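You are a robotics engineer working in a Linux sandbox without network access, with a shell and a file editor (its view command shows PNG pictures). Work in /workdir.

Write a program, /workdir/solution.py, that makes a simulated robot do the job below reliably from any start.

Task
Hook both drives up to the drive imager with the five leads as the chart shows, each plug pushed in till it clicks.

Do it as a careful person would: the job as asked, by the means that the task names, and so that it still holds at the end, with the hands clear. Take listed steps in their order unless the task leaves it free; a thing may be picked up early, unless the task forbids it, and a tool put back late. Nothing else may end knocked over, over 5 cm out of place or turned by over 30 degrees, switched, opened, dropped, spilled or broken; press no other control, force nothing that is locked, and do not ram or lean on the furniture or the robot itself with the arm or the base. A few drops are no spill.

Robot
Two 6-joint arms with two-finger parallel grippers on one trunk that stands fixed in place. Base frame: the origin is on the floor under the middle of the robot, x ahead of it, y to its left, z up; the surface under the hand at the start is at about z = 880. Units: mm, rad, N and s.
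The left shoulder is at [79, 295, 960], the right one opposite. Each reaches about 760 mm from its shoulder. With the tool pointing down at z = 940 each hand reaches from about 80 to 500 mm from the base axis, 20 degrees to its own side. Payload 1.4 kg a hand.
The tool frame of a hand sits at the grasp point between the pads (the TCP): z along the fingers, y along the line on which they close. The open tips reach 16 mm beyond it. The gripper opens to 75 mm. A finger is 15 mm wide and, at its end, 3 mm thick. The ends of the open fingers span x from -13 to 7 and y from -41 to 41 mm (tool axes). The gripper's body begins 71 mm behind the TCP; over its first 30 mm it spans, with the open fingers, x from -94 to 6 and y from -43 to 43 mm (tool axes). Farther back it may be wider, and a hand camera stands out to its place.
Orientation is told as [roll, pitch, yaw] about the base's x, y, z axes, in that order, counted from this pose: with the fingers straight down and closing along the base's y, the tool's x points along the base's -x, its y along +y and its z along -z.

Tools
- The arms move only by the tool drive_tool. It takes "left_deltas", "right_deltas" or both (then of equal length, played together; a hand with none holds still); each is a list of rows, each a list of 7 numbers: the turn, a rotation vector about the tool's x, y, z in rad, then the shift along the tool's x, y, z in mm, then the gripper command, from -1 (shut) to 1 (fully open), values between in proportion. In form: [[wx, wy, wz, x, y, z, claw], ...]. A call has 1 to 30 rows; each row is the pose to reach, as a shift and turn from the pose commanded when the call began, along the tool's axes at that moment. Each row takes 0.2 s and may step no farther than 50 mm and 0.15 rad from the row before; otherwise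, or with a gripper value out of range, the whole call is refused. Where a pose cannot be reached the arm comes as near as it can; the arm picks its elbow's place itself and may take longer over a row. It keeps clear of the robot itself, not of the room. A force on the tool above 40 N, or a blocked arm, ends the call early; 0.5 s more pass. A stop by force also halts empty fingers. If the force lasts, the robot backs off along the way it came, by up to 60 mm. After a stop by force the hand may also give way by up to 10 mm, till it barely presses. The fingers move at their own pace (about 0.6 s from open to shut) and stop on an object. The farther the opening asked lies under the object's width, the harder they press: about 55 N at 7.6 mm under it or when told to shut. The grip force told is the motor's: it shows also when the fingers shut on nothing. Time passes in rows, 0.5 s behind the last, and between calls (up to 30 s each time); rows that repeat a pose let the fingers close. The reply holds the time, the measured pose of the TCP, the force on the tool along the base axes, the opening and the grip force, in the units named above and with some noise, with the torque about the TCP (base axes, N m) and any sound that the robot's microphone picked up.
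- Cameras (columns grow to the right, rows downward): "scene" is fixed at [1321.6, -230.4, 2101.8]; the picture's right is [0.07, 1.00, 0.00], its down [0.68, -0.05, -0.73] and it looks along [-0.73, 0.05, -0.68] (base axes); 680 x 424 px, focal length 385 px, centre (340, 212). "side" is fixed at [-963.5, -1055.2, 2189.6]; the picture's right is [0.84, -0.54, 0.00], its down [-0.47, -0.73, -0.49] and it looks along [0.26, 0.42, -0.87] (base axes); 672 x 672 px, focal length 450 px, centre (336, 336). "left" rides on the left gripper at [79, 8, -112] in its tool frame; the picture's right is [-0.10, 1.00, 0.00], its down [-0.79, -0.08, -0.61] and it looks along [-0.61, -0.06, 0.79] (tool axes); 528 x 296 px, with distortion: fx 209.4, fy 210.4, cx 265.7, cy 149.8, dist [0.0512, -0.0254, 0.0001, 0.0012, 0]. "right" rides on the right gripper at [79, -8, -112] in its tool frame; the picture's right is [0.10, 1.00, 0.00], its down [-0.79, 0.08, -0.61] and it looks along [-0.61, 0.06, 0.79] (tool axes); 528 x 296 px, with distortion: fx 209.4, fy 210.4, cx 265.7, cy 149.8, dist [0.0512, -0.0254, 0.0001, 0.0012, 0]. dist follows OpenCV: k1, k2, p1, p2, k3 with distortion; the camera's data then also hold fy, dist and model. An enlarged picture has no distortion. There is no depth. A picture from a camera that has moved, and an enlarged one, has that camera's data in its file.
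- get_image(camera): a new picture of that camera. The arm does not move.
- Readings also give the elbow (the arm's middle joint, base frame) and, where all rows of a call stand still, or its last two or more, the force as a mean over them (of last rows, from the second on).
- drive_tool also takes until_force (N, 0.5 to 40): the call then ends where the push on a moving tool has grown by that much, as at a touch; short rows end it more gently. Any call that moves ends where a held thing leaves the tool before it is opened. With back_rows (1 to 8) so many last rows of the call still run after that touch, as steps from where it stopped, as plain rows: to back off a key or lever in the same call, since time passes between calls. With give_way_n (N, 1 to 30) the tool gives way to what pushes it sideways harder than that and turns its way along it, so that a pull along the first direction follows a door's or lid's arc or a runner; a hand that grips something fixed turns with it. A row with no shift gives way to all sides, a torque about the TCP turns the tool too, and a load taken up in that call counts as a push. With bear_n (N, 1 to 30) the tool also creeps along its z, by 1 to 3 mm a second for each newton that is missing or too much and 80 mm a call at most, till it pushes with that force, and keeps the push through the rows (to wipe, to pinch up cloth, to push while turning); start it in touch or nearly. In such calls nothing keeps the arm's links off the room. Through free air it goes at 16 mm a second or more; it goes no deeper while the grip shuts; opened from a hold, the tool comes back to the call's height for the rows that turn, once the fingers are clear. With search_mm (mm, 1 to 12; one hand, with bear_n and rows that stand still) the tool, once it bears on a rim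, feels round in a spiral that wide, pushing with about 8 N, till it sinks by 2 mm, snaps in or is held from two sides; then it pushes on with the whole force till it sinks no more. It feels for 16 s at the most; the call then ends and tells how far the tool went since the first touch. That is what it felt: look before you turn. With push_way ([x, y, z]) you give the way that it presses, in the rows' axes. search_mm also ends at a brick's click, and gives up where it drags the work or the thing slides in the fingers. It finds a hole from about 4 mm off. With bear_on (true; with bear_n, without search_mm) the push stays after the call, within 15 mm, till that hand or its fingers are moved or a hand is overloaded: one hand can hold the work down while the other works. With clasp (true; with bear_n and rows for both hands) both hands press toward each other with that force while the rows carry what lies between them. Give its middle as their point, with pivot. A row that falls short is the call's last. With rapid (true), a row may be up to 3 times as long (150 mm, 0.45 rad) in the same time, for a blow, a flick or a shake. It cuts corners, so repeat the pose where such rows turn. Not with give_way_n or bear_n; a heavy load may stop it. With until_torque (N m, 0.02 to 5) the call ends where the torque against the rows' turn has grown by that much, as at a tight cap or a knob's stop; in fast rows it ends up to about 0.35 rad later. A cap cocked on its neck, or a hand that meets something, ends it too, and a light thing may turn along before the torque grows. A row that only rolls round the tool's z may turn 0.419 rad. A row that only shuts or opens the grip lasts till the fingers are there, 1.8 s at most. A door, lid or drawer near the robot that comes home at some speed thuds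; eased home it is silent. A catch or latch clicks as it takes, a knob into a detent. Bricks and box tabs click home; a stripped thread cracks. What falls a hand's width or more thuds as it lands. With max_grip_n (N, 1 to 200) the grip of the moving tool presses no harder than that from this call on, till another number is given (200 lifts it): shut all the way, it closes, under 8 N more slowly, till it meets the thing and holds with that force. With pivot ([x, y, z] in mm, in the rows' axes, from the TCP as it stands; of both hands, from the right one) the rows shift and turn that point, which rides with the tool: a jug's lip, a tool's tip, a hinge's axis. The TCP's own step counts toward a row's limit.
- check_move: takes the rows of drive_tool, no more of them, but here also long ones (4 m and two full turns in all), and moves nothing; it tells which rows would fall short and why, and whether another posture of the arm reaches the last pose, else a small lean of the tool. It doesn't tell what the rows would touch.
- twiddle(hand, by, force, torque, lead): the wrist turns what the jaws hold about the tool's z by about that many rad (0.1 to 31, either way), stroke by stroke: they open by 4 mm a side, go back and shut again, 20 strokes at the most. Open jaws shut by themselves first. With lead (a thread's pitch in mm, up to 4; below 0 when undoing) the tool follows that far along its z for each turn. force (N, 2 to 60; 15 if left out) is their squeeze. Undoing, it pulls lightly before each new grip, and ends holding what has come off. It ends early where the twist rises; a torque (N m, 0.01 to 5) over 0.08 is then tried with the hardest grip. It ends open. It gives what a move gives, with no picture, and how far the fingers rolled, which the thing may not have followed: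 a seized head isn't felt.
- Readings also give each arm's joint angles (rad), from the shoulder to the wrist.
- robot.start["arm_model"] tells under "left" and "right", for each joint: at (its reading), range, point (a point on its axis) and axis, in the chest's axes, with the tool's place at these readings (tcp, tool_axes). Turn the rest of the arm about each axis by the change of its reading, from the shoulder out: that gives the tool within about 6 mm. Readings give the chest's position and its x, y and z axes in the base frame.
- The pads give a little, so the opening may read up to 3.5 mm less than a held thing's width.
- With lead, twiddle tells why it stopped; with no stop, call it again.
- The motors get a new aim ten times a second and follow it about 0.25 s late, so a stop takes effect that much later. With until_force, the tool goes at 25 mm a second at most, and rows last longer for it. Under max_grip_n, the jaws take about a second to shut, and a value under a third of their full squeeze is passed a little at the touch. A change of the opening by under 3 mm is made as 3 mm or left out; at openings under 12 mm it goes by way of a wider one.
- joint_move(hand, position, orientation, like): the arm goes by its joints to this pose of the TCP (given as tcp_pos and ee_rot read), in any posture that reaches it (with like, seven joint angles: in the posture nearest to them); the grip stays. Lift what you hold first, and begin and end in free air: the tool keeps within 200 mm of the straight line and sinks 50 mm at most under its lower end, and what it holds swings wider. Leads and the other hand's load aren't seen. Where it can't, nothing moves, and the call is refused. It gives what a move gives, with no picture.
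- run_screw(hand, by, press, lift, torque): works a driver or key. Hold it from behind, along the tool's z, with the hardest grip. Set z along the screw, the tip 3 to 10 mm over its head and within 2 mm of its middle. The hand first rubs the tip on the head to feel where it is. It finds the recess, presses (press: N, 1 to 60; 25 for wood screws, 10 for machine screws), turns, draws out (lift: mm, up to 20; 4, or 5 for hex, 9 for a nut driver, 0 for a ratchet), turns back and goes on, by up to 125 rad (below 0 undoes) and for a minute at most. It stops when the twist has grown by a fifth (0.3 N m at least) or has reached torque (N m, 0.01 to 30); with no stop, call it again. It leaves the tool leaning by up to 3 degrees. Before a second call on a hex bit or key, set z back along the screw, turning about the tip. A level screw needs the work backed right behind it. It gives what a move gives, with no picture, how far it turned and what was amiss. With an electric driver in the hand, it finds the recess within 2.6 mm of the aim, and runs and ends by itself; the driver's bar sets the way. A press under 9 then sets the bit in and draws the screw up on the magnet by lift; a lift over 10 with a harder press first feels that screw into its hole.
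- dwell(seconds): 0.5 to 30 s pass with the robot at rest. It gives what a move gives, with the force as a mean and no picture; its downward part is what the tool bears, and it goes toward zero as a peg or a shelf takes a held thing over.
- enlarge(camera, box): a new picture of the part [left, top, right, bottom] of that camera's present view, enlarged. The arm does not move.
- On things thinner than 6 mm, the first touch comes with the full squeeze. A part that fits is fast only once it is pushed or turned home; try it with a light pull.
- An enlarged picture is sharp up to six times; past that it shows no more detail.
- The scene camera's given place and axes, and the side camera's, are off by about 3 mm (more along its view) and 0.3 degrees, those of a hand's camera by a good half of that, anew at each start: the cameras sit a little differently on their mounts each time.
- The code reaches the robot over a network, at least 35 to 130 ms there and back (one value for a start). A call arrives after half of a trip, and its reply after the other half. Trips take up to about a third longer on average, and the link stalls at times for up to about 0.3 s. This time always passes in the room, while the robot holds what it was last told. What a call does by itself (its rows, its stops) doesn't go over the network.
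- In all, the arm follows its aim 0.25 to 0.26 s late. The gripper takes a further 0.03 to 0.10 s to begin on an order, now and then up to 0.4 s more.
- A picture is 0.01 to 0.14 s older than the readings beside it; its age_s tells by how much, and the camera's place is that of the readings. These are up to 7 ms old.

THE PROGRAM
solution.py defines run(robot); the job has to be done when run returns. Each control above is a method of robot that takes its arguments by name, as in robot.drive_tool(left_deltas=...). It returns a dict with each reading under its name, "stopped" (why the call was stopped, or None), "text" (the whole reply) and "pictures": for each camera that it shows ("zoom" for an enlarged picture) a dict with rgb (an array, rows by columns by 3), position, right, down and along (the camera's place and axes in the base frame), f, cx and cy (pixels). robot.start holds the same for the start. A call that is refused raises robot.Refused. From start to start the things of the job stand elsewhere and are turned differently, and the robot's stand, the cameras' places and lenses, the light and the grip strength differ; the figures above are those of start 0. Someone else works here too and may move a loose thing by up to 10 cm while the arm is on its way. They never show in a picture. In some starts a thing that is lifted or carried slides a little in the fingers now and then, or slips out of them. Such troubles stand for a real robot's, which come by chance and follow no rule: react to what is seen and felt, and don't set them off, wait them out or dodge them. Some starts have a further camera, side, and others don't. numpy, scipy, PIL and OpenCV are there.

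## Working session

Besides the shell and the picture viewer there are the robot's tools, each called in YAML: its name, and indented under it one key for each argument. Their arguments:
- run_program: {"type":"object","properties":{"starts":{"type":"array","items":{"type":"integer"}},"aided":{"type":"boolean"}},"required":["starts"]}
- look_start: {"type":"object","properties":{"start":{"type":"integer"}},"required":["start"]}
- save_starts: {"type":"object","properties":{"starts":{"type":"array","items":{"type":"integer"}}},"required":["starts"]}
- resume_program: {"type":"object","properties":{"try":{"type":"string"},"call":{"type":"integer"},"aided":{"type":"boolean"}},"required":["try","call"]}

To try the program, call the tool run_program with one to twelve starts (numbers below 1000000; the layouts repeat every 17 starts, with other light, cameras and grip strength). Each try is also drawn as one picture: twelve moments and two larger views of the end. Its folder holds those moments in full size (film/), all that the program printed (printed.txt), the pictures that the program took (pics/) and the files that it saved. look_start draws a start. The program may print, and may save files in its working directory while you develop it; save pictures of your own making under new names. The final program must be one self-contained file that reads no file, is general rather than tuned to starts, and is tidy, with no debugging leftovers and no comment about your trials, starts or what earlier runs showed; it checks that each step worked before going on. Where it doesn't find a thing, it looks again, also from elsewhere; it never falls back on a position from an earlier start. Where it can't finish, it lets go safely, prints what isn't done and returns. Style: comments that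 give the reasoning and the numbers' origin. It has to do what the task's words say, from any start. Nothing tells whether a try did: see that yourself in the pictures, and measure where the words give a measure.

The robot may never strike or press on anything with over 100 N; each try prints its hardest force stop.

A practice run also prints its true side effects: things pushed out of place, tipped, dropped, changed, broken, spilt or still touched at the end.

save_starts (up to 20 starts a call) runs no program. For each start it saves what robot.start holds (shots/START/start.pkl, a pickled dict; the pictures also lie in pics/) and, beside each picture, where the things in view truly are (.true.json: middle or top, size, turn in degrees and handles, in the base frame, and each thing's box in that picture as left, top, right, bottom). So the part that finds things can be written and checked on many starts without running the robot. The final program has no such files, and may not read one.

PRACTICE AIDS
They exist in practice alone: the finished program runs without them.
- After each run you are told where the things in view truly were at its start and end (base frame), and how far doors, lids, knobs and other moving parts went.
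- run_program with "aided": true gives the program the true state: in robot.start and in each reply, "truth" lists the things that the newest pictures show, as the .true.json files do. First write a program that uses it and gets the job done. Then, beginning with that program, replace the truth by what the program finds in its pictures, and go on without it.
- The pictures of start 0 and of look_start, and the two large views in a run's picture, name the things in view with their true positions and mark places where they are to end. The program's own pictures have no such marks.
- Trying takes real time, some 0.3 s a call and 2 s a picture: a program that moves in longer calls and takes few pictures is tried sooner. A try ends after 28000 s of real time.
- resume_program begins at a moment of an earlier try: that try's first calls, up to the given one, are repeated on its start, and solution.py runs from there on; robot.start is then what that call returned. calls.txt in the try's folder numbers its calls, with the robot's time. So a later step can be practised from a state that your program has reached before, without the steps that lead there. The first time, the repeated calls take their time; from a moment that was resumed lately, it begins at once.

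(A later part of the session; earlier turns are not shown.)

View /workdir/v/a.png

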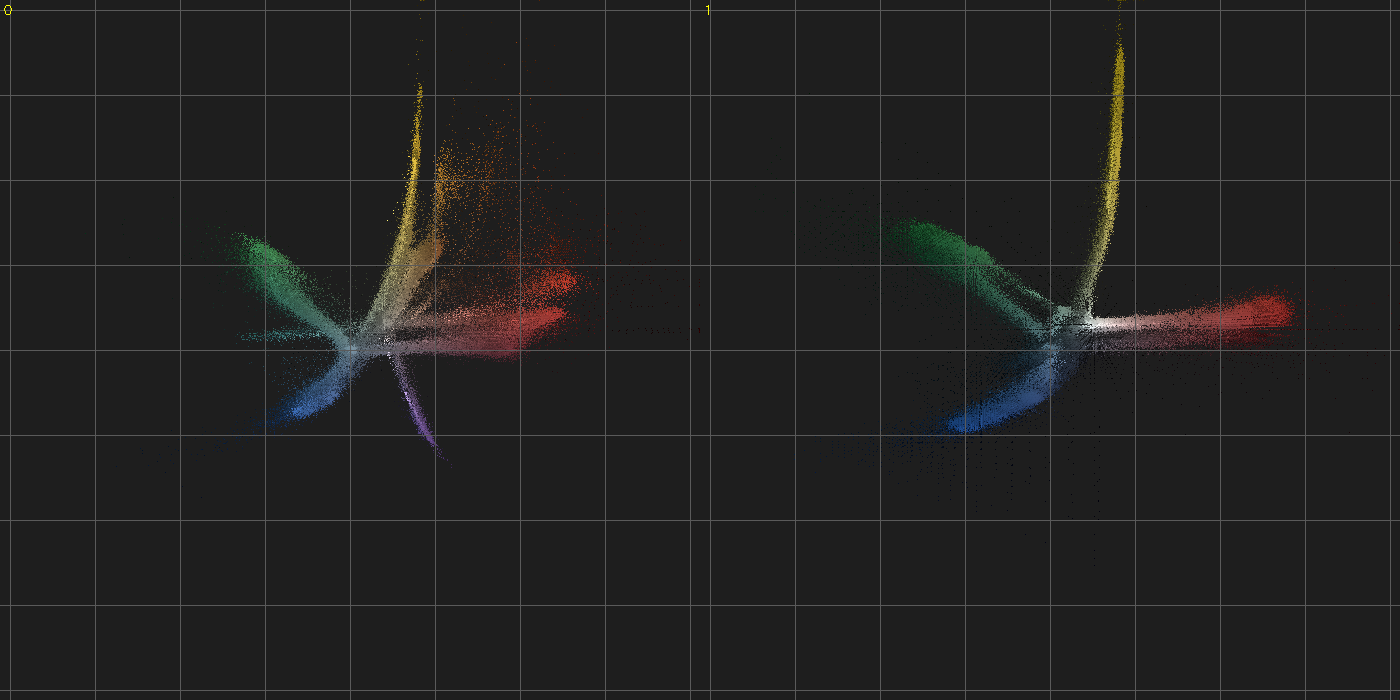

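```bash
cd /workdir; ls; ls runs; wc -l src/*; cat src/a_geom.py src/b_view.py
```

```text
ba.py
ba0.pkl
ba1.pkl
ba2.py
cal.py
dev.py
mont.py
pics
runs
sfm.pkl
sfm.py
shots
solution.py
src
start0
v
x1.py
x_base.py
002_start2
003_start2
004_start0
004_start1
004_start2
004_start3
004_start5
004_start8
005_start2
006_start2
007_start2
  104 src/a_geom.py
  155 src/b_view.py
  119 src/c_arm.py
   25 src/dbg.py
  403 total
import cv2
import numpy as np
from scipy import ndimage
from scipy.spatial.transform import Rotation

# ---------------------------------------------------------------- poses (4 x 4, mm)


def pose(rot=np.eye(3), pos=(0, 0, 0)):
    T = np.eye(4)
    T[:3, :3], T[:3, 3] = rot, pos
    return T


def turn(axes, angles):
    return Rotation.from_euler(axes, angles).as_matrix()


def shift(x=0, y=0, z=0):
    return pose(pos=(x, y, z))


def twist(v):
    """The pose that a rotation vector and a shift (6 numbers) stand for."""
    return pose(Rotation.from_rotvec(v[:3]).as_matrix(), v[3:])


def untwist(T):
    return np.r_[Rotation.from_matrix(T[:3, :3]).as_rotvec(), T[:3, 3]]


def inv(T):
    return pose(T[:3, :3].T, -T[:3, :3].T @ T[:3, 3])


def apply(T, points):
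    return np.asarray(points, float) @ T[:3, :3].T + T[:3, 3]


def heading(T):
    return np.arctan2(T[1, 0], T[0, 0])


def wrap(angle):
    return (angle + np.pi) % (2 * np.pi) - np.pi


DOWN = np.diag([-1.0, 1.0, -1.0])  # the tool's axes with the fingers straight down


def tool_pose(pos, yaw, tilt):
    """Fingers closing level, leaning forward by tilt, the hand facing yaw."""
    return pose(turn("ZY", [yaw, -tilt]) @ DOWN, pos)


# ---------------------------------------------------------------- the arm's geometry

# Link lengths from the joint axes in robot.start["arm_model"].
SHOULDER_OUT, UPPER_ARM, FOREARM, WRIST_LINK = 20.0, 264.0, 252.3, 74.0
FOREARM_CRANK = 0.24                     # the elbow reads this with the arm straight
WRIST_IN_TOOL = np.array([-44.1, 0.0, -166.3])


def arm_root(sign):
    return np.array([60.0, 300.0 * sign, 960.0])


def arm_frames(sign, q):
    """The tool's pose, and a point and the direction of each joint's axis (base frame)."""
    swing = turn("z", -sign * q[0])
    points = [arm_root(sign), arm_root(sign) + swing[:, 0] * SHOULDER_OUT]
    angles = q[1], q[1] + q[2] - FOREARM_CRANK, q[1] + q[2] + q[3]
    for length, angle in zip((UPPER_ARM, FOREARM, WRIST_LINK), angles):
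        points.append(points[-1] + swing @ [length * np.sin(angle), 0, length * np.cos(angle)])
    pitched = swing @ turn("y", angles[2] - np.pi)
    rot = pitched @ turn("XZ", [sign * (q[4] - np.pi / 2), sign * q[5]]) @ DOWN
    axes = [(0, 0, -sign)] + [swing[:, 1]] * 3 + [sign * pitched[:, 0], -sign * rot[:, 2]]
    return pose(rot, points[-1] - rot @ WRIST_IN_TOOL), np.array(points + points[-1:]), np.array(axes)


def forward(sign, q):
    return arm_frames(sign, q)[0]


def inverse(sign, T):
    """The joint angles for a tool pose, and how far the arm is stretched for it (mm)."""
    wrist = apply(T, WRIST_IN_TOOL) - arm_root(sign)
    swing = np.arctan2(wrist[1], wrist[0])
    pitch, lean, roll = Rotation.from_matrix(turn("z", -swing) @ T[:3, :3] @ DOWN).as_euler("YXZ")
    out = np.hypot(*wrist[:2]) - SHOULDER_OUT + WRIST_LINK * np.sin(pitch)
    up = wrist[2] + WRIST_LINK * np.cos(pitch)
    stretch = np.hypot(out, up)
    bend = np.arccos(np.clip((stretch**2 - UPPER_ARM**2 - FOREARM**2) / (2 * UPPER_ARM * FOREARM), -1, 1))
    lift = np.arctan2(out, up) - np.arctan2(FOREARM * np.sin(bend), UPPER_ARM + FOREARM * np.cos(bend))
    elbow = bend + FOREARM_CRANK
    return np.array([-sign * swing, lift, elbow, np.pi + pitch - lift - elbow,
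                     np.pi / 2 + sign * lean, sign * roll]), stretch


def jacobian(sign, q, point):
    """Turn (rad) and shift (mm) of a point that rides on the tool, for each joint's turn."""
    _, points, axes = arm_frames(sign, q)
    return np.c_[axes, np.cross(axes, point - points)].T


# ---------------------------------------------------------------- pictures and edge fitting


class View:
    """An enlarged (hence undistorted) picture and the pose of its camera."""

    def __init__(self, picture, camera):
        self.rgb = picture["rgb"].astype(np.float32)
        self.f, self.centre = picture["f"], np.array([picture["cx"], picture["cy"]])
        self.size = np.array(self.rgb.shape[1::-1])
        self.camera = camera

    def pixels(self, in_camera):
        return self.centre + self.f * in_camera[..., :2] / np.maximum(in_camera[..., 2:], 1.0)

    def project(self, points):
        return self.pixels(apply(inv(self.camera), points))

    def inside(self, uv, margin=3):
        return np.all((uv > margin) & (uv < self.size - margin), axis=-1)


def camera_pose(picture):
    axes = np.array([picture["right"], picture["down"], picture["along"]]).T
    return pose(Rotation.from_matrix(axes).as_matrix(), picture["position"])


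def sample(image, uv):
    """Bilinear look-up; a pixel's middle lies at a half."""
    return ndimage.map_coordinates(image, [uv[..., 1] - 0.5, uv[..., 0] - 0.5], order=1, mode="nearest")


def find_edges(image, uv, normal, reach):
    """For each point the nearest strong rise of the image along its normal: offset and slope."""
    steps = np.arange(-reach - 1, reach + 1.1, 0.5)
    profile = sample(image, uv[:, None] + normal[:, None] * steps[:, None])
    slope, steps = profile[:, 2:] - profile[:, :-2], steps[1:-1]
    k = np.clip((slope * np.exp(-0.5 * (steps / reach) ** 2)).argmax(1), 1, len(steps) - 2)
    a, b, c = (slope[np.arange(len(k)), k + i] for i in (-1, 0, 1))
    return steps[k] + 0.5 * np.clip(0.5 * (a - c) / np.minimum(a - 2 * b + c, -1e-6), -1, 1), b


def normal_flow(view, points, normal):
    """Pixels moved along the normal for a small twist of points given in the camera's frame."""
    depth = points[:, 2:]
    grad = view.f / depth * np.c_[normal, -(normal * points[:, :2]).sum(1) / depth[:, 0]]
    return np.c_[np.cross(points, grad), grad]


# ---------------------------------------------------------------- the devices

# The bench frame has its origin on the bench under the middle of the imager's front, x into
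# the devices, y to the left, z up. The sizes below were measured by fitting edges in many
# hand-camera pictures at once.
SOCKET_Z, IMAGER_TOP, DRIVE_TOP, DRIVE_Y = 37.5, 55.9, 52.8, 215.0
HOLE = {"power": (20.4, 4.7), "data": (11.7, 4.2), "serial": (8.7, 7.2)}
SOCKETS = {
    "source power": DRIVE_Y + 34, "source data": DRIVE_Y - 5, "source serial": DRIVE_Y - 38,
    "imager source power": 90, "imager source data": 43, "imager source serial": 3,
    "imager target power": -45, "imager target data": -92,
    "target power": -DRIVE_Y + 30, "target data": -DRIVE_Y - 14}


def device_edges():
    """Points on the devices' sharp edges, the edges' directions and the way to the lighter side."""
    rows = []

    def line(a, b, lighter):
        a, b = np.array(a, float), np.array(b, float)
        length = np.linalg.norm(b - a)
        for t in np.linspace(1.2, length - 1.2, max(3, int(length / 3))):
            rows.append([*(a + (b - a) * t / length), *((b - a) / length), *lighter])

    def dark_patch(middle, u, v):
        middle, u, v = (np.array(w, float) for w in (middle, u, v))
        for along, across in ((u, v), (u, -v), (v, u), (v, -u)):
            line(middle + across - along, middle + across + along, across / np.linalg.norm(across))

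    for name, y in SOCKETS.items():
        width, height = HOLE[name.split()[-1]]
        dark_patch((0, y, SOCKET_Z), (0, width / 2, 0), (0, 0, height / 2))
    dark_patch((34.4, 46.6, IMAGER_TOP), (9.5, 0, 0), (0, 64.3, 0))      # SOURCE label
    dark_patch((34.4, -67.3, IMAGER_TOP), (9.5, 0, 0), (0, 43.6, 0))     # TARGET label
    dark_patch((70.3, -73.3, IMAGER_TOP), (12.7, 0, 0), (0, 35.3, 0))    # display
    line((0, -112, 3.8), (0, 112, 3.8), (0, 0, 1))                       # foot of the white case
    for y in (DRIVE_Y, -DRIVE_Y):
        dark_patch((36.6, y, DRIVE_TOP), (12.85, 0, 0), (0, 40, 0))      # the drive's label
        for z, lighter in ((28.6, 1), (46.9, -1), (DRIVE_TOP, 1)):       # socket plate, lid
            line((0, y - 47, z), (0, y + 47, z), (0, 0, lighter))
    return np.split(np.array(rows), 3, axis=1)


EDGE_AT, EDGE_ALONG, EDGE_LIGHTER = device_edges()


def device_edges_in(view, camera, hidden, margin=3):
    """The device edges that a camera at this pose shows: points in its frame, pixels, normals."""
    to_camera = inv(camera)
    points = apply(to_camera, EDGE_AT)
    uv = view.pixels(points)
    along, lighter = (view.pixels(apply(to_camera, EDGE_AT + 0.1 * d)) - uv
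                      for d in (EDGE_ALONG, EDGE_LIGHTER))
    normal = along[:, ::-1] * [1, -1] / (np.linalg.norm(along, axis=1, keepdims=True) + 1e-9)
    normal *= np.sign((normal * lighter).sum(1, keepdims=True))
    facing = np.where(EDGE_AT[:, 0] > 0, camera[2, 3] - EDGE_AT[:, 2], -camera[0, 3])
    keep = (points[:, 2] > 30) & view.inside(uv, margin) & (facing > 0.2 * np.linalg.norm(points, axis=1))
    if margin > 0:
        keep &= sample(hidden, uv) < 0.5
    return points[keep], uv[keep], normal[keep]


def fit_devices(view, spread, hidden):
    """Refine view.camera on the devices' edges. spread is the covariance of its error (a twist in
    its own frame). Gives the camera's pose, what the edges tell of it (an information matrix) and
    the share of the edges that were found; None if too few are in view."""
    light = cv2.GaussianBlur(view.rgb.min(2), (0, 0), 0.8)
    light = np.sqrt(light) * 16   # evens out the contrast between the white case and the dark drives
    stiffness = np.linalg.inv(spread)
    points, uv, normal = device_edges_in(view, view.camera, hidden)
    if len(uv) < 25:
        return None
    # The expected error is mostly a shift of the picture, so that is searched first.
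    flows = [normal_flow(view, points, np.tile(e, (len(uv), 1))) for e in np.eye(2)]
    span = 3 + 3 * np.sqrt(max(np.median(np.einsum("ni,ij,nj->n", J, spread, J)) for J in flows))
    step = max(1.0, span / 25)
    grad_v, grad_u = np.gradient(cv2.GaussianBlur(light, (0, 0), step))
    grad_u, grad_v = grad_u * (1 - hidden), grad_v * (1 - hidden)
    shifts = np.stack(np.meshgrid(*[np.arange(-span, span + 0.1, step)] * 2), -1).reshape(-1, 2)
    roll_range = 2.5 * np.sqrt(spread[2, 2])
    best = (-np.inf,)
    for roll in np.linspace(-roll_range, roll_range, 1 + 2 * int(roll_range / 0.02)) if roll_range > 0.02 else [0]:
        rolled = view.pixels(points @ turn("z", roll).T)
        u, v = np.clip(rolled[:, None] + shifts, 0, view.size - 1).astype(int).transpose(2, 0, 1)
        rise = grad_u[v, u] * normal[:, :1] + grad_v[v, u] * normal[:, 1:]
        score = np.clip(rise * step, -10, 10).sum(0)
        if score.max() > best[0]:
            best = score.max(), rolled + shifts[score.argmax()] - uv
    J = np.vstack(flows)
    weight = 4.0 / len(J) / step**2
    error = -np.linalg.solve(weight * J.T @ J + stiffness, weight * J.T @ best[1].T.ravel())
    for reach in (4 * step + 2, 2 * step + 3, step + 3, 3, 2.5, 2.5):
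        points, uv, normal = device_edges_in(view, view.camera @ twist(error), hidden)
        if len(uv) < 25:
            return None
        offset, slope = find_edges(light, uv, normal, reach)
        J, change = -normal_flow(view, points, normal), np.zeros(6)
        for _ in range(4):
            miss = offset - J @ change
            weight = (slope > 5) / (1 + (miss / (reach / 5)) ** 2) ** 2 / (reach / 3) ** 2
            told = J.T @ (J * weight[:, None])
            change = np.linalg.solve(told + stiffness, J.T @ (weight * offset) - stiffness @ error)
        error = untwist(twist(error) @ twist(change))
    return view.camera @ twist(error), told, np.mean((slope > 5) & (np.abs(miss) < 0.7))
```

```bash
cd /workdir; cat src/c_arm.py src/dbg.py x1.py dev.py mont.py
```

```text
# ---------------------------------------------------------------- one arm

# The finger's pad in the tool's x and z, from its outline in the hand camera's picture.
PAD = np.array([(7, 15), (-5, 15), (-15, 2), (-25, -15), (-36, -35), (-94, -62), (10, -62)], float)
LENS = {"f": 209.4, "centre": np.array([265.7, 149.8]), "size": np.array([528, 296])}


class Arm:
    """Moves one hand in the bench frame and learns, from pictures of the devices, how its
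    readings differ from where it truly is."""

    def __init__(self, robot, side, origin):
        self.robot, self.side, self.sign = robot, side, 1 if side == "left" else -1
        self.reply = robot.start
        self.told = self.read()
        self.opening = self.reply[side + "_width"]
        self.mount = inv(self.read()) @ camera_pose(robot.start["pictures"][side])
        # Errors of the six joint readings (rad), the bench origin in the base frame and the
        # camera's error on its mount (mm), with their covariance.
        self.errors = np.r_[np.zeros(6), origin, np.zeros(3)]
        self.spread = np.diag(np.r_[0.03, 0.02, 0.02, 0.05, 0.05, 0.05, 15, 15, 10, 1.5, 1.5, 1.5] ** 2)
        self.local = np.eye(4)

    def get(self, name):
        return np.array(self.reply[f"{self.side}_{name}"])

    def read(self):
        return pose(turn("xyz", self.get("ee_rot")) @ DOWN, self.get("tcp_pos"))

    def true_from(self, read, errors=None):
        errors = self.errors if errors is None else errors
        return shift(*-errors[6:9]) @ forward(self.sign, inverse(self.sign, read)[0] + errors[:6])

    def joints_for(self, tool):
        q, stretch = inverse(self.sign, shift(*self.errors[6:9]) @ tool)
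        return q - self.errors[:6], stretch

    def read_for(self, tool):
        return forward(self.sign, self.joints_for(tool)[0])

    def tool(self):
        return self.true_from(self.read())

    def camera_on_tool(self, errors=None):
        return shift(*(self.errors if errors is None else errors)[9:]) @ self.mount

    def drive(self, reads, opening=None, hold=1, speed=1.0, **options):
        """Pass through these poses (as the readings tell them) in straight lines."""
        opening = self.opening if opening is None else opening
        path, last = [], self.told
        for T in reads:
            step = untwist(inv(last) @ T)
            count = int(np.ceil(max(np.linalg.norm(step[:3]) / 0.12, np.linalg.norm(step[3:]) / 36, 1e-3) / speed))
            path += [last @ twist(step * (k + 1) / count) for k in range(count)]
            last = T
        path += [last] * hold
        for first in range(0, len(path), 30):
            rows = [[*map(float, untwist(inv(self.told) @ T)), float(opening / 37.5 - 1)]
                    for T in path[first:first + 30]]
            self.reply = self.robot.drive_tool(**{self.side + "_deltas": rows}, **options)
            self.told, self.opening = path[first:first + 30][-1], opening
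            if self.reply["stopped"]:
                self.told = self.read()
                return False
        return True

    def move(self, *tools, **options):
        return self.drive([self.read_for(T) for T in tools], **options)

    def hidden_by_fingers(self, view):
        mask = np.zeros(view.size[::-1], np.uint8)
        to_camera = inv(self.camera_on_tool())
        for side in (1, -1):
            inner = self.get("width") / 2 - 1.5
            points = [(x + dx, side * y, z + dz) for x, z in PAD for dx, dz in ((2, 2), (-2, 2))
                      for y in (inner, inner + 6.5 + 0.36 * (15 - z))]
            uv = view.pixels(apply(to_camera, points))
            cv2.fillConvexPoly(mask, cv2.convexHull(np.clip(uv, -9999, 9999).astype(np.int32)), 1)
        return mask.astype(np.float32)

    def look(self, at=None, width=None):
        """A picture of the whole view, or of a patch this wide (mm) round a point."""
        box = np.r_[0, 0, LENS["size"]]
        if at is not None:
            point = apply(inv(self.tool() @ self.camera_on_tool()), at)
            half = LENS["size"] / 2 * np.clip(width * LENS["f"] / point[2] / LENS["size"][0], 1 / 6, 1)
            middle = np.clip(LENS["centre"] + LENS["f"] * point[:2] / point[2], half, LENS["size"] - half)
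            box = np.r_[middle - half, middle + half]
        picture = self.robot.enlarge(camera=self.side, box=[int(round(b)) for b in box])["pictures"]["zoom"]
        read = camera_pose(picture) @ inv(self.mount)
        view = View(picture, self.true_from(read) @ self.camera_on_tool())
        view.read = read
        return view

    def calibrate(self, view, hidden=None):
        """Pin the view to the devices and learn from it. Tells whether they were recognised."""
        def camera(errors):
            return self.true_from(view.read, errors) @ self.camera_on_tool(errors)

        view.camera = camera(self.errors)
        J = np.array([untwist(inv(view.camera) @ camera(self.errors + d)) / 1e-4 for d in np.eye(12) * 1e-4]).T
        # Play and sag in the joints leave about this much that fixed errors don't explain.
        play = np.diag(np.r_[0.004, 0.004, 0.004, 0.8, 0.8, 0.8] ** 2)
        spread = J @ self.spread @ J.T + play
        fingers = self.hidden_by_fingers(view)
        fit = fit_devices(view, spread, fingers if hidden is None else np.maximum(fingers, hidden))
        if fit is None or fit[2] < 0.55:
            log("calibrate failed", fit and fit[2])  #dbg
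            return False
        error = untwist(inv(view.camera) @ fit[0])
        gain = self.spread @ J.T @ np.linalg.inv(spread)
        left = np.linalg.inv(np.linalg.inv(spread) + fit[1])
        log("  cal", self.side, np.round(fit[2], 2), np.round(np.degrees(error[:3]), 2), np.round(error[3:], 1))  #dbg
        self.errors = self.errors + gain @ error
        self.spread = self.spread - gain @ (spread - left) @ gain.T
        view.camera = fit[0]
        return True


import json, pickle, builtins
np.set_printoptions(suppress=True, linewidth=200, precision=2)
def log(*a):
    with open('log.txt','a') as f: builtins.print(*a,file=f)
class Rec:
    def __init__(s,robot): s.robot=robot; s.start=robot.start; s.Refused=robot.Refused; s.n=0
    def __getattr__(s,name):
        def f(**kw):
            r=getattr(s.robot,name)(**kw); s.n+=1; s.last=r
            with open('rec.jsonl','a') as fh:
                fh.write(json.dumps({'n':s.n,'call':name,'kw':kw,'r':{k:v for k,v in r.items() if k not in('pictures','text')},'text':r['text'][:300]},default=lambda o:o.tolist())+'\n')
            return r
        return f
def state(A,tag=''):
    T=A.tool(); e=Rotation.from_matrix(T[:3,:3]@DOWN).as_euler('ZYX',degrees=True)
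    q=inverse(A.sign,A.read())[0]; qt=inverse(A.sign,A.told)[0]
    extra={k:v for k,v in A.reply.items() if not k.startswith(('left','right','chest','pictures','text','clock','stopped','truth','arm_model'))}
    log(A.robot.n,tag,A.side,T[:3,3].round(1),e.round(1),'cmd-read',(A.told-A.read())[:3,3].round(1),'dq',np.round((qt-q)*1000).astype(int),'F',A.get('wrist_force'),'M',A.get('ft_torque'),'w',A.get('width'),A.get('finger_force'),A.reply['stopped'] or '',extra or '')
def outside(robot,X,r,cams=('scene',)):
    for cam in cams:
        p=robot.start['pictures'][cam] if cam in robot.start['pictures'] else robot.get_image(camera=cam)['pictures'][cam]
        d=np.array(X,float)-p['position']; u,v=p['cx']+p['f']*(d@p['right'])/(d@p['along']), p['cy']+p['f']*(d@p['down'])/(d@p['along'])
        h=r*p['f']/np.linalg.norm(d); H,W=p['rgb'].shape[:2]
        robot.enlarge(camera=cam,box=[int(max(0,u-h)),int(max(0,v-h*H/W)),int(min(W,u+h)),int(min(H,v+h*H/W))])
def run(robot):
    robot=Rec(robot); O=np.array([530,-85,740.])
    L=Arm(robot,'left',O); R=Arm(robot,'right',O)
    R.move(tool_pose((-280,-250,250),0,0.3))
    for p,yaw,t in (((-80,150,180),0,0.4),((-50,220,110),0.2,0.6),((-50,60,110),-0.3,0.6),((-60,130,70),0,0.5)):
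        L.move(tool_pose(p,yaw,t)); v=L.look((10,p[1],40),330); L.calibrate(v); log(L.errors)
    # blue plug
    a=np.radians(9); t=0.5; c=np.array([454,39,745.5])-O; u=np.array([np.cos(a),np.sin(a),0])
    G=tool_pose(c-7*u+[0,0,11.5],a,t)
    L.move(shift(z=30)@G,opening=35); state(L,'hover'); L.look(c,90)
    L.move(G,speed=0.3); state(L,'down'); L.look(c,90)
    L.move(shift(z=-3)@G,speed=0.3); state(L,'down3')
    L.move(shift(z=-6)@G,speed=0.3); state(L,'down6')
    L.move(shift(z=-1)@G,speed=0.3); state(L,'down1')
    L.drive([L.told],opening=0,hold=3); state(L,'shut'); L.look(c,90); outside(robot,c+O,120)
    L.move(shift(z=32)@G); state(L,'up'); L.look(c+[0,0,32],70)
    # against the blank face, to feel the stiffness
    G=tool_pose((-29-10,108,37.5+11.5),0,t)
    L.move(G); state(L,'front'); v=L.look((0,108,37),150); L.calibrate(v); outside(robot,O+(-60,108,20),200)
    for k in range(1,9):
        L.move(shift(x=6+k*5)@G,speed=0.2,hold=2); state(L,f'push{k}')
        if k%4==0: v=L.look((0,108,37),150); fit=fit_devices(v,np.diag([.03]*3+[4]*3)**2,L.hidden_by_fingers(v)); log(fit and (fit[2],untwist(inv(v.camera)@fit[0])*[57,57,57,1,1,1]))
    L.move(G,speed=0.3); state(L,'back'); v=L.look((0,108,37),150); L.calibrate(v)
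    L.drive([L.told],hold=15,bear_n=15,push_way=[float(x) for x in G[0,:3]]); state(L,'bear'); log(L.reply['text'][:400]); v=L.look((0,108,37),150)
    L.drive([L.told],hold=2); state(L,'after')
import json, cv2, numpy as np, glob, pickle, os, sys
from mont import mont
def load(f):
    j=json.load(open(f[:-4]+'.json'))
    p={k:(np.array(v) if isinstance(v,list) else v) for k,v in j.items()}
    p['rgb']=cv2.imread(f)[:,:,::-1].copy(); return p
def projn(p,X):
    d=np.asarray(X,float)-p['position']; z=d@p['along']
    x,y=d@p['right']/z,d@p['down']/z
    if 'dist' in p:
        k1,k2,p1,p2,k3=p['dist']; r=x*x+y*y; s=1+k1*r+k2*r*r
        x,y=x*s+2*p1*x*y+p2*(r+2*x*x),y*s+p1*(r+2*y*y)+2*p2*x*y
    return np.stack([p['cx']+p['f']*x,p['cy']+p.get('fy',p['f'])*y],-1)
def rectify(p,o,ex,ey,nx,ny,res):
    u,v=np.meshgrid(np.arange(int(nx/res))*res,np.arange(int(ny/res))*res)
    X=np.array(o,float)+u[...,None]*np.array(ex,float)+v[...,None]*np.array(ey,float)
    m=projn(p,X).astype(np.float32)
    return cv2.remap(p['rgb'],m[...,0]-0.5,m[...,1]-0.5,cv2.INTER_CUBIC)[:,:,::-1].copy()
def grid(im,res,step,x0=0,y0=0,sx=1,sy=1):
    im=im.copy(); ov=im.copy()
    for k in range(0,int(im.shape[1]*res),step):
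        cv2.line(ov,(int(k/res),0),(int(k/res),im.shape[0]),(0,255,255),1); cv2.putText(im,str(x0+sx*k),(int(k/res)+2,im.shape[0]-4),0,0.35,(0,255,255),1)
    for k in range(0,int(im.shape[0]*res),step):
        cv2.line(ov,(0,int(k/res)),(im.shape[1],int(k/res)),(0,255,255),1); cv2.putText(im,str(y0+sy*k),(2,int(k/res)-2),0,0.35,(0,255,255),1)
    return cv2.addWeighted(im,0.75,ov,0.25,0)
import sys, cv2, numpy as np
def mont(files, cols, out, scale=1.0, labels=None):
    ims=[cv2.imread(f) if isinstance(f,str) else f for f in files]
    h=max(i.shape[0] for i in ims); w=max(i.shape[1] for i in ims)
    rows=(len(ims)+cols-1)//cols
    M=np.zeros((rows*h,cols*w,3),np.uint8)
    for k,i in enumerate(ims):
        i=i.copy()
        lab=labels[k] if labels else (files[k][-24:] if isinstance(files[k],str) else str(k))
        cv2.putText(i,str(lab),(3,14),0,0.45,(0,255,255),1)
        M[k//cols*h:k//cols*h+i.shape[0],k%cols*w:k%cols*w+i.shape[1]]=i
    if scale!=1: M=cv2.resize(M,None,fx=scale,fy=scale,interpolation=cv2.INTER_AREA if scale<1 else cv2.INTER_CUBIC)
    cv2.imwrite(out,M)
if __name__=='__main__':
    mont(sys.argv[4:],int(sys.argv[2]),sys.argv[1],float(sys.argv[3]))
```

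```bash
cd /workdir; ls runs/007_start2 runs/007_start2/pics runs/006_start2/pics | head -150; cat runs/007_start2/log.txt | cut -c1-220; cat shots/2/pics/*scene.true.json 2>/dev/null | head -c 3000; ls shots/2 shots/2/pics
```

```text
runs/006_start2/pics:
000_left.json
000_left.png
000_right.json
000_right.png
000_scene.json
000_scene.png
000_side.json
000_side.png
005_zoom.json
005_zoom.png
007_zoom.json
007_zoom.png
009_zoom.json
009_zoom.png
012_zoom.json
012_zoom.png
014_zoom.json
014_zoom.png
016_zoom.json
016_zoom.png
019_zoom.json
019_zoom.png
021_zoom.json
021_zoom.png
023_zoom.json
023_zoom.png
027_zoom.json
027_zoom.png
029_zoom.json
029_zoom.png
032_zoom.json
032_zoom.png
034_zoom.json
034_zoom.png
036_zoom.json
036_zoom.png
039_zoom.json
039_zoom.png
041_zoom.json
041_zoom.png
043_zoom.json
043_zoom.png
046_zoom.json
046_zoom.png
048_zoom.json
048_zoom.png
050_zoom.json
050_zoom.png
053_zoom.json
053_zoom.png
059_zoom.json
059_zoom.png
064_zoom.json
064_zoom.png
068_zoom.json
068_zoom.png
073_zoom.json
073_zoom.png
080_zoom.json
080_zoom.png
084_zoom.json
084_zoom.png
089_zoom.json
089_zoom.png
094_zoom.json
094_zoom.png

runs/007_start2:
calls.txt
film
film.png
log.txt
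pics
printed.txt
rec.jsonl
solution.py

runs/007_start2/pics:
000_left.json
000_left.png
000_right.json
000_right.png
000_scene.json
000_scene.png
000_side.json
000_side.png
003_zoom.json
003_zoom.png
006_zoom.json
006_zoom.png
008_zoom.json
008_zoom.png
010_zoom.json
010_zoom.png
012_zoom.json
012_zoom.png
015_zoom.json
015_zoom.png
020_zoom.json
020_zoom.png
021_zoom.json
021_zoom.png
024_zoom.json
024_zoom.png
026_zoom.json
026_zoom.png
027_zoom.json
027_zoom.png
033_zoom.json
033_zoom.png
039_zoom.json
039_zoom.png
041_zoom.json
041_zoom.png
044_zoom.json
044_zoom.png
  cal left 0.99 [ 3.24 -0.22  3.28] [10.7  3.1  5.2]
[ -0.     0.01   0.01   0.05   0.    -0.04 516.73 -84.42 738.08  -0.14  -0.01   0.01]
  cal left 0.88 [ 0.05 -0.03 -0.01] [-0.8  0.2  2.1]
[  0.     0.01  -0.     0.06   0.01  -0.03 513.98 -86.8  741.36  -0.02  -0.15   0.21]
  cal left 0.98 [0.22 0.17 0.36] [ 1.9 -0.2  2.1]
[ -0.01   0.    -0.01   0.07   0.    -0.04 515.77 -81.54 742.5    0.83   0.03  -0.01]
  cal left 0.92 [0.08 0.02 0.14] [ 0.2 -0.   0.3]
[ -0.01   0.    -0.01   0.07   0.    -0.04 515.63 -81.57 742.67   0.78   0.02  -0.01]
10 hover left [-81.9 121.4  50.2] [  9.2 -28.7  -0.6] cmd-read [-1.   1.5 -3.4] dq [ 1  7  2 -1  6  1] F [0.2 0.  0.5] M [-0.02  0.05 -0.03] w 35.1 0.0  
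12 down left [-82.8 122.2  18.2] [  9.3 -28.7  -0.6] cmd-read [-0.1  0.7 -1.4] dq [ 1  6 -7  8  5 -1] F [0.1 0.8 0.3] M [0.01 0.   0.  ] w 35.1 0.1  
14 down3 left [-82.7 122.4  17.9] [  9.3 -28.7  -0.6] cmd-read [-0.2  0.5 -4.1] dq [ 1 13 -6  0  6 -1] F [-0.7  0.9  2.7] M [0.02 0.05 0.  ] w 35.1 0.1  
15 down6 left [-82.5 122.5  17.7] [  9.3 -28.7  -0.6] cmd-read [-0.4  0.3 -6.9] dq [ 2 19 -4 -7  6  0] F [-2.5  1.4  2.7] M [0.04 0.05 0.09] w 35.1 0.0  
16 down1 left [-82.3 122.7  18.2] [  9.3 -28.7  -0.6] cmd-read [-0.6  0.1 -2.4] dq [ 3  9 -6  6  6  0] F [0.5 0.  0.2] M [0.04 0.02 0.01] w 35.1 0.1  
17 shut left [-82.4 122.9  18.1] [  9.2 -28.9  -0.3] cmd-read [-0.5  0.  -2.2] dq [ 1  8 -6  5  0  0] F [-1.2 -0.1  0.7] M [ 0.03  0.02 -0.01] w 14.3 59.3  
20 up left [-86.1 125.1  45.3] [  8.8 -28.4   0.3] cmd-read [ 3.1 -2.2  3.8] dq [  0   0 -16   9   0   0] F [ 0.   0.  -0.2] M [-0.01 -0.02  0.  ] w 14.3 59.4  
22 front left [-39.7 108.2  50. ] [  0.2 -29.2  -0.2] cmd-read [ 0.7 -0.2 -1.1] dq [ -2  10 -17  15  -5  -2] F [-1.1  1.  -0.2] M [-0.02 -0.03 -0.01] w 14.0 58.7  
  cal left 0.81 [-0.   -0.03  0.1 ] [0.5 0.1 0.4]
25 push1 left [-27.6 107.   50.2] [  0.2 -29.   -0.2] cmd-read [-0.3  1.  -1.3] dq [-2  4 -4  7 -2 -3] F [-0.3  1.1  0. ] M [0.02 0.   0.  ] w 14.0 58.9  
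26 push2 left [-26.2 107.4  47.2] [ -0.1 -28.3   0. ] cmd-read [3.3 0.6 1.8] dq [-4  2 -9  1  2 -3] F [-1.7  2.3  0.2] M [ 0.   -0.04  0.02] w 14.0 59.3  
27 push3 left [-25.7 108.1  47. ] [ -0.5 -27.3   0.3] cmd-read [ 7.7 -0.1  2.4] dq [ -6   4 -10 -17   8  -4] F [-2.4  0.9  0.2] M [ 0.01 -0.01  0.01] w 14.0 59.2  
28 push4 left [-25.3 108.1  46.3] [ -0.9 -26.6   0.6] cmd-read [12.3 -0.1  3.3] dq [ -9   8 -17 -26  12  -3] F [-2.7  1.   0. ] M [ 0.02 -0.04  0.03] w 14.0 58.5  
(np.float64(0.8809523809523809), array([ 0.32, -0.1 ,  0.06, -0.57,  0.29, -0.47]))
30 push5 left [-24.8 108.   45.3] [ -1.1 -25.5   0.9] cmd-read [16.7  0.1  4.5] dq [-12   6 -11 -49  17  -7] F [-4.2  0.6  0.1] M [ 0.02 -0.05  0.09] w 14.0 59.0  
31 push6 left [-24.6 108.1  44.2] [ -1.5 -24.7   1. ] cmd-read [21.5  0.   5.8] dq [-15   9 -20 -58  23  -6] F [-5.1  0.7 -0.2] M [-0.01  0.    0.01] w 14.0 59.1  
32 push7 left [-24.2 108.2  43.3] [ -1.9 -23.7   1.3] cmd-read [26.1 -0.1  7.1] dq [-18   9 -19 -76  29  -7] F [-5.7  1.6  0.2] M [ 0.   -0.02  0.04] w 14.0 59.0  
33 push8 left [-23.6 108.5  43.1] [ -2.3 -22.6   1.6] cmd-read [30.4 -0.4  7.6] dq [-20   8 -13 -99  36  -6] F [-6.9  1.4  1.7] M [0.05 0.   0.05] w 14.0 59.2  
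(np.float64(0.8648648648648649), array([ 0.35, -0.28,  0.06, -1.16, -0.2 , -1.21]))
35 back left [-40.2 109.9  44.2] [ -0.3 -28.1   0.4] cmd-read [ 1.2 -1.9  5. ] dq [  2 -10   0  -1   2   3] F [ 0.9 -1.  -0.3] M [-0.01  0.    0.01] w 14.0 58.7  
  cal left 0.85 [0.15 0.32 0.02] [1.2 0.1 0.6]
37 bear left [-21.3 111.9  39. ] [ -3.5 -17.4   2.2] cmd-read [-18.8  -3.2  12.6] dq [  55 -229  429 -368  105   73] F [-12.4   3.3   3.2] M [0.11 0.06 0.04] w 14.0 58.7  
clock: 34.0
left_tcp_pos: [503.9, 14.0, 784.4]
left_ee_rot: [-0.014, -0.361, -0.014]
left_wrist_force: [-12.4, 3.3, 3.2]
left_mean force: [-10.16, 3.28, 2.17]
left_ft_torque: [0.11, 0.06, 0.04]
left_width: 14.0
left_finger_force: 58.7
left_joint angles: [0.586, 1.033, 0.0, 1.054, 0.74, 1.751, 0.541]
left_elbow: [266.0, 162.9, 1095.0]
right_tcp_pos: [249.0, -332.7, 989.2]
right_ee_rot: [-0.009, -0.
39 after left [-21.3 111.8  39.3] [ -3.5 -17.4   2.2] cmd-read [-18.8  -3.1  12.3] dq [  54 -229  430 -369  105   73] F [-9.   0.9  1.7] M [0.09 0.09 0.08] w 14.0 59.3  
{"time_s": 0.0, "things": [{"name": "red data lead", "centre": [400.0, -205.0, 743.0], "corners": [[477.0, -211.0, 745.0], [368.0, -160.0, 742.0], [349.0, -217.0, 742.0], [453.0, -262.0, 745.0]], "top_z": 745.0, "box": [214, 230, 254, 247]}, {"name": "red data plug", "centre": [495.0, -220.0, 745.0], "size": [15.0, 11.0, 44.0], "yaw": -116.0, "tilt": 90, "foot_top_z": [740.0, 751.0], "box": [203, 234, 215, 240]}, {"name": "red data plug", "centre": [471.0, -271.0, 745.0], "size": [15.0, 11.0, 44.0], "yaw": -116.0, "tilt": 90, "foot_top_z": [740.0, 751.0], "box": [213, 227, 224, 232]}, {"name": "yellow power lead", "centre": [520.0, 244.0, 743.0], "corners": [[597.0, 238.0, 745.0], [581.0, 291.0, 745.0], [463.0, 253.0, 742.0], [478.0, 209.0, 742.0]], "top_z":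 745.0, "box": [127, 324, 188, 354]}, {"name": "yellow power plug", "centre": [601.0, 297.0, 745.0], "size": [24.0, 11.0, 44.0], "yaw": -74.0, "tilt": 90, "foot_top_z": [740.0, 751.0], "box": [105, 349, 127, 362]}, {"name": "yellow power plug", "centre": [616.0, 243.0, 745.0], "size": [24.0, 11.0, 44.0], "yaw": -74.0, "tilt": 90, "foot_top_z": [740.0, 751.0], "box": [107, 333, 129, 345]}, {"name": "green serial lead", "centre": [378.0, -95.0, 743.0], "corners": [[455.0, -104.0, 745.0], [441.0, -50.0, 745.0], [329.0, -73.0, 742.0], [340.0, -131.0, 742.0]], "top_z": 745.0, "box": [216, 249, 259, 266]}, {"name": "green serial plug", "centre": [460.0, -44.0, 745.0], "size": [12.0, 11.0, 44.0], "yaw": -75.0, "tilt": 90, "foot_top_z": [740.0, 751.0], "box": [202, 263, 217, 269]}, {"name": "green serial plug", "centre": [474.0, -99.0, 745.0], "size": [12.0, 11.0, 44.0], "yaw": -75.0, "tilt": 90, "foot_top_z": [740.0, 751.0], "box": [201, 254, 216, 260]}, {"name": "yellow power lead", "centre": [559.0, -458.0, 743.0], "corners": [[634.0, -436.0, 745.0], [509.0, -431.0, 742.0], [509.0, -477.0, 742.0], [630.0, -492.0, 745.0]], "top_z": 745.0}, {"name": "yellow power plug", "centre": [654.0, -437.0, 745.0], "size": [24.0, 11.0, 44.0], "yaw": -94.0, "tilt": 90, "foot_top_z": [740.0, 751.0]}, {"name": "yellow power plug", "centre": [650.0, -493.0, 745.0], "size": [24.0, 11.0, 44.0], "yaw": -94.0, "tilt": 90, "foot_top_z": [740.0, 751.0], "box": [175, 201, 187, 206]}, {"name": "blue data lead", "centre": [358.0, 52.0, 743.0], "corners": [[434.0, 35.0, 745.0], [425.0, 91.0, 745.0], [311.0, 73.0, 742.0], [314.0, 16.0, 742.0]], "top_z": 745.0, "box": [214, 275, 262, 295]}, {"name": "blue data plug", "centre": [445.0, 94.0, 745.0], "size": [15.0, 11.0, 44.0], "yaw": -81.0, "tilt": 90, "foot_top_z":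 [740.0, 751.0], "box": [197, 292, 214, 299]}, {"name": "blue data plug", "centre": [454.0, 39.0, 745.0], "size": [15.0, 11.0, 44.0], "yaw": -81.0, "tilt": 90, "foot_top_z": [740.0, 751.0], "box": [198, 279, 214, 286]}, {"name": "plug-in power module", "centre": [370.0, 473.0, 763.0], "size": [9.0, 50.0, 38.0], "yaw": -90.0, "tilt": 0, "foot_top_z": [744.0, 782.0], "box": [191, 402, 220, 418]}]}shots/2:
pics
start.pkl

shots/2/pics:
000_left.json
000_left.png
000_left.true.json
000_right.json
000_right.png
000_right.true.json
000_scene.json
000_scene.png
000_scene.true.json
000_side.json
000_side.png
000_side.true.json
```

View /workdir/start0/pics/000_scene.png

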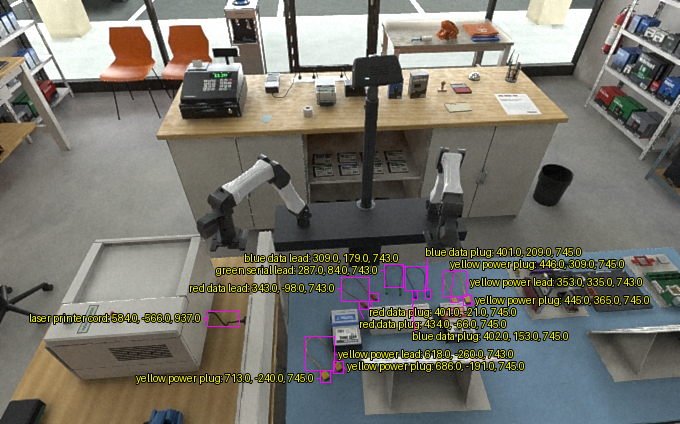

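```bash
cd /workdir; P=runs/007_start2/pics; python3 mont.py v/a.png 3 1.0 $P/003_zoom.png $P/010_zoom.png $P/012_zoom.png $P/015_zoom.png $P/020_zoom.png $P/024_zoom.png $P/026_zoom.png $P/033_zoom.png $P/021_zoom.png; python3 -c "
import cv2;print(cv2.imread('v/a.png').shape)"; cat $P/012_zoom.json
```

```text
(1272, 2040, 3)
{"position": [317.0, 13.8, 851.0], "right": [-0.0994, 0.9946, -0.0301], "down": [0.3531, 0.0635, 0.9334], "along": [0.9303, 0.0821, -0.3575], "f": 949.0, "cx": 260.8, "cy": 402.3, "age_s": 0.041}
```

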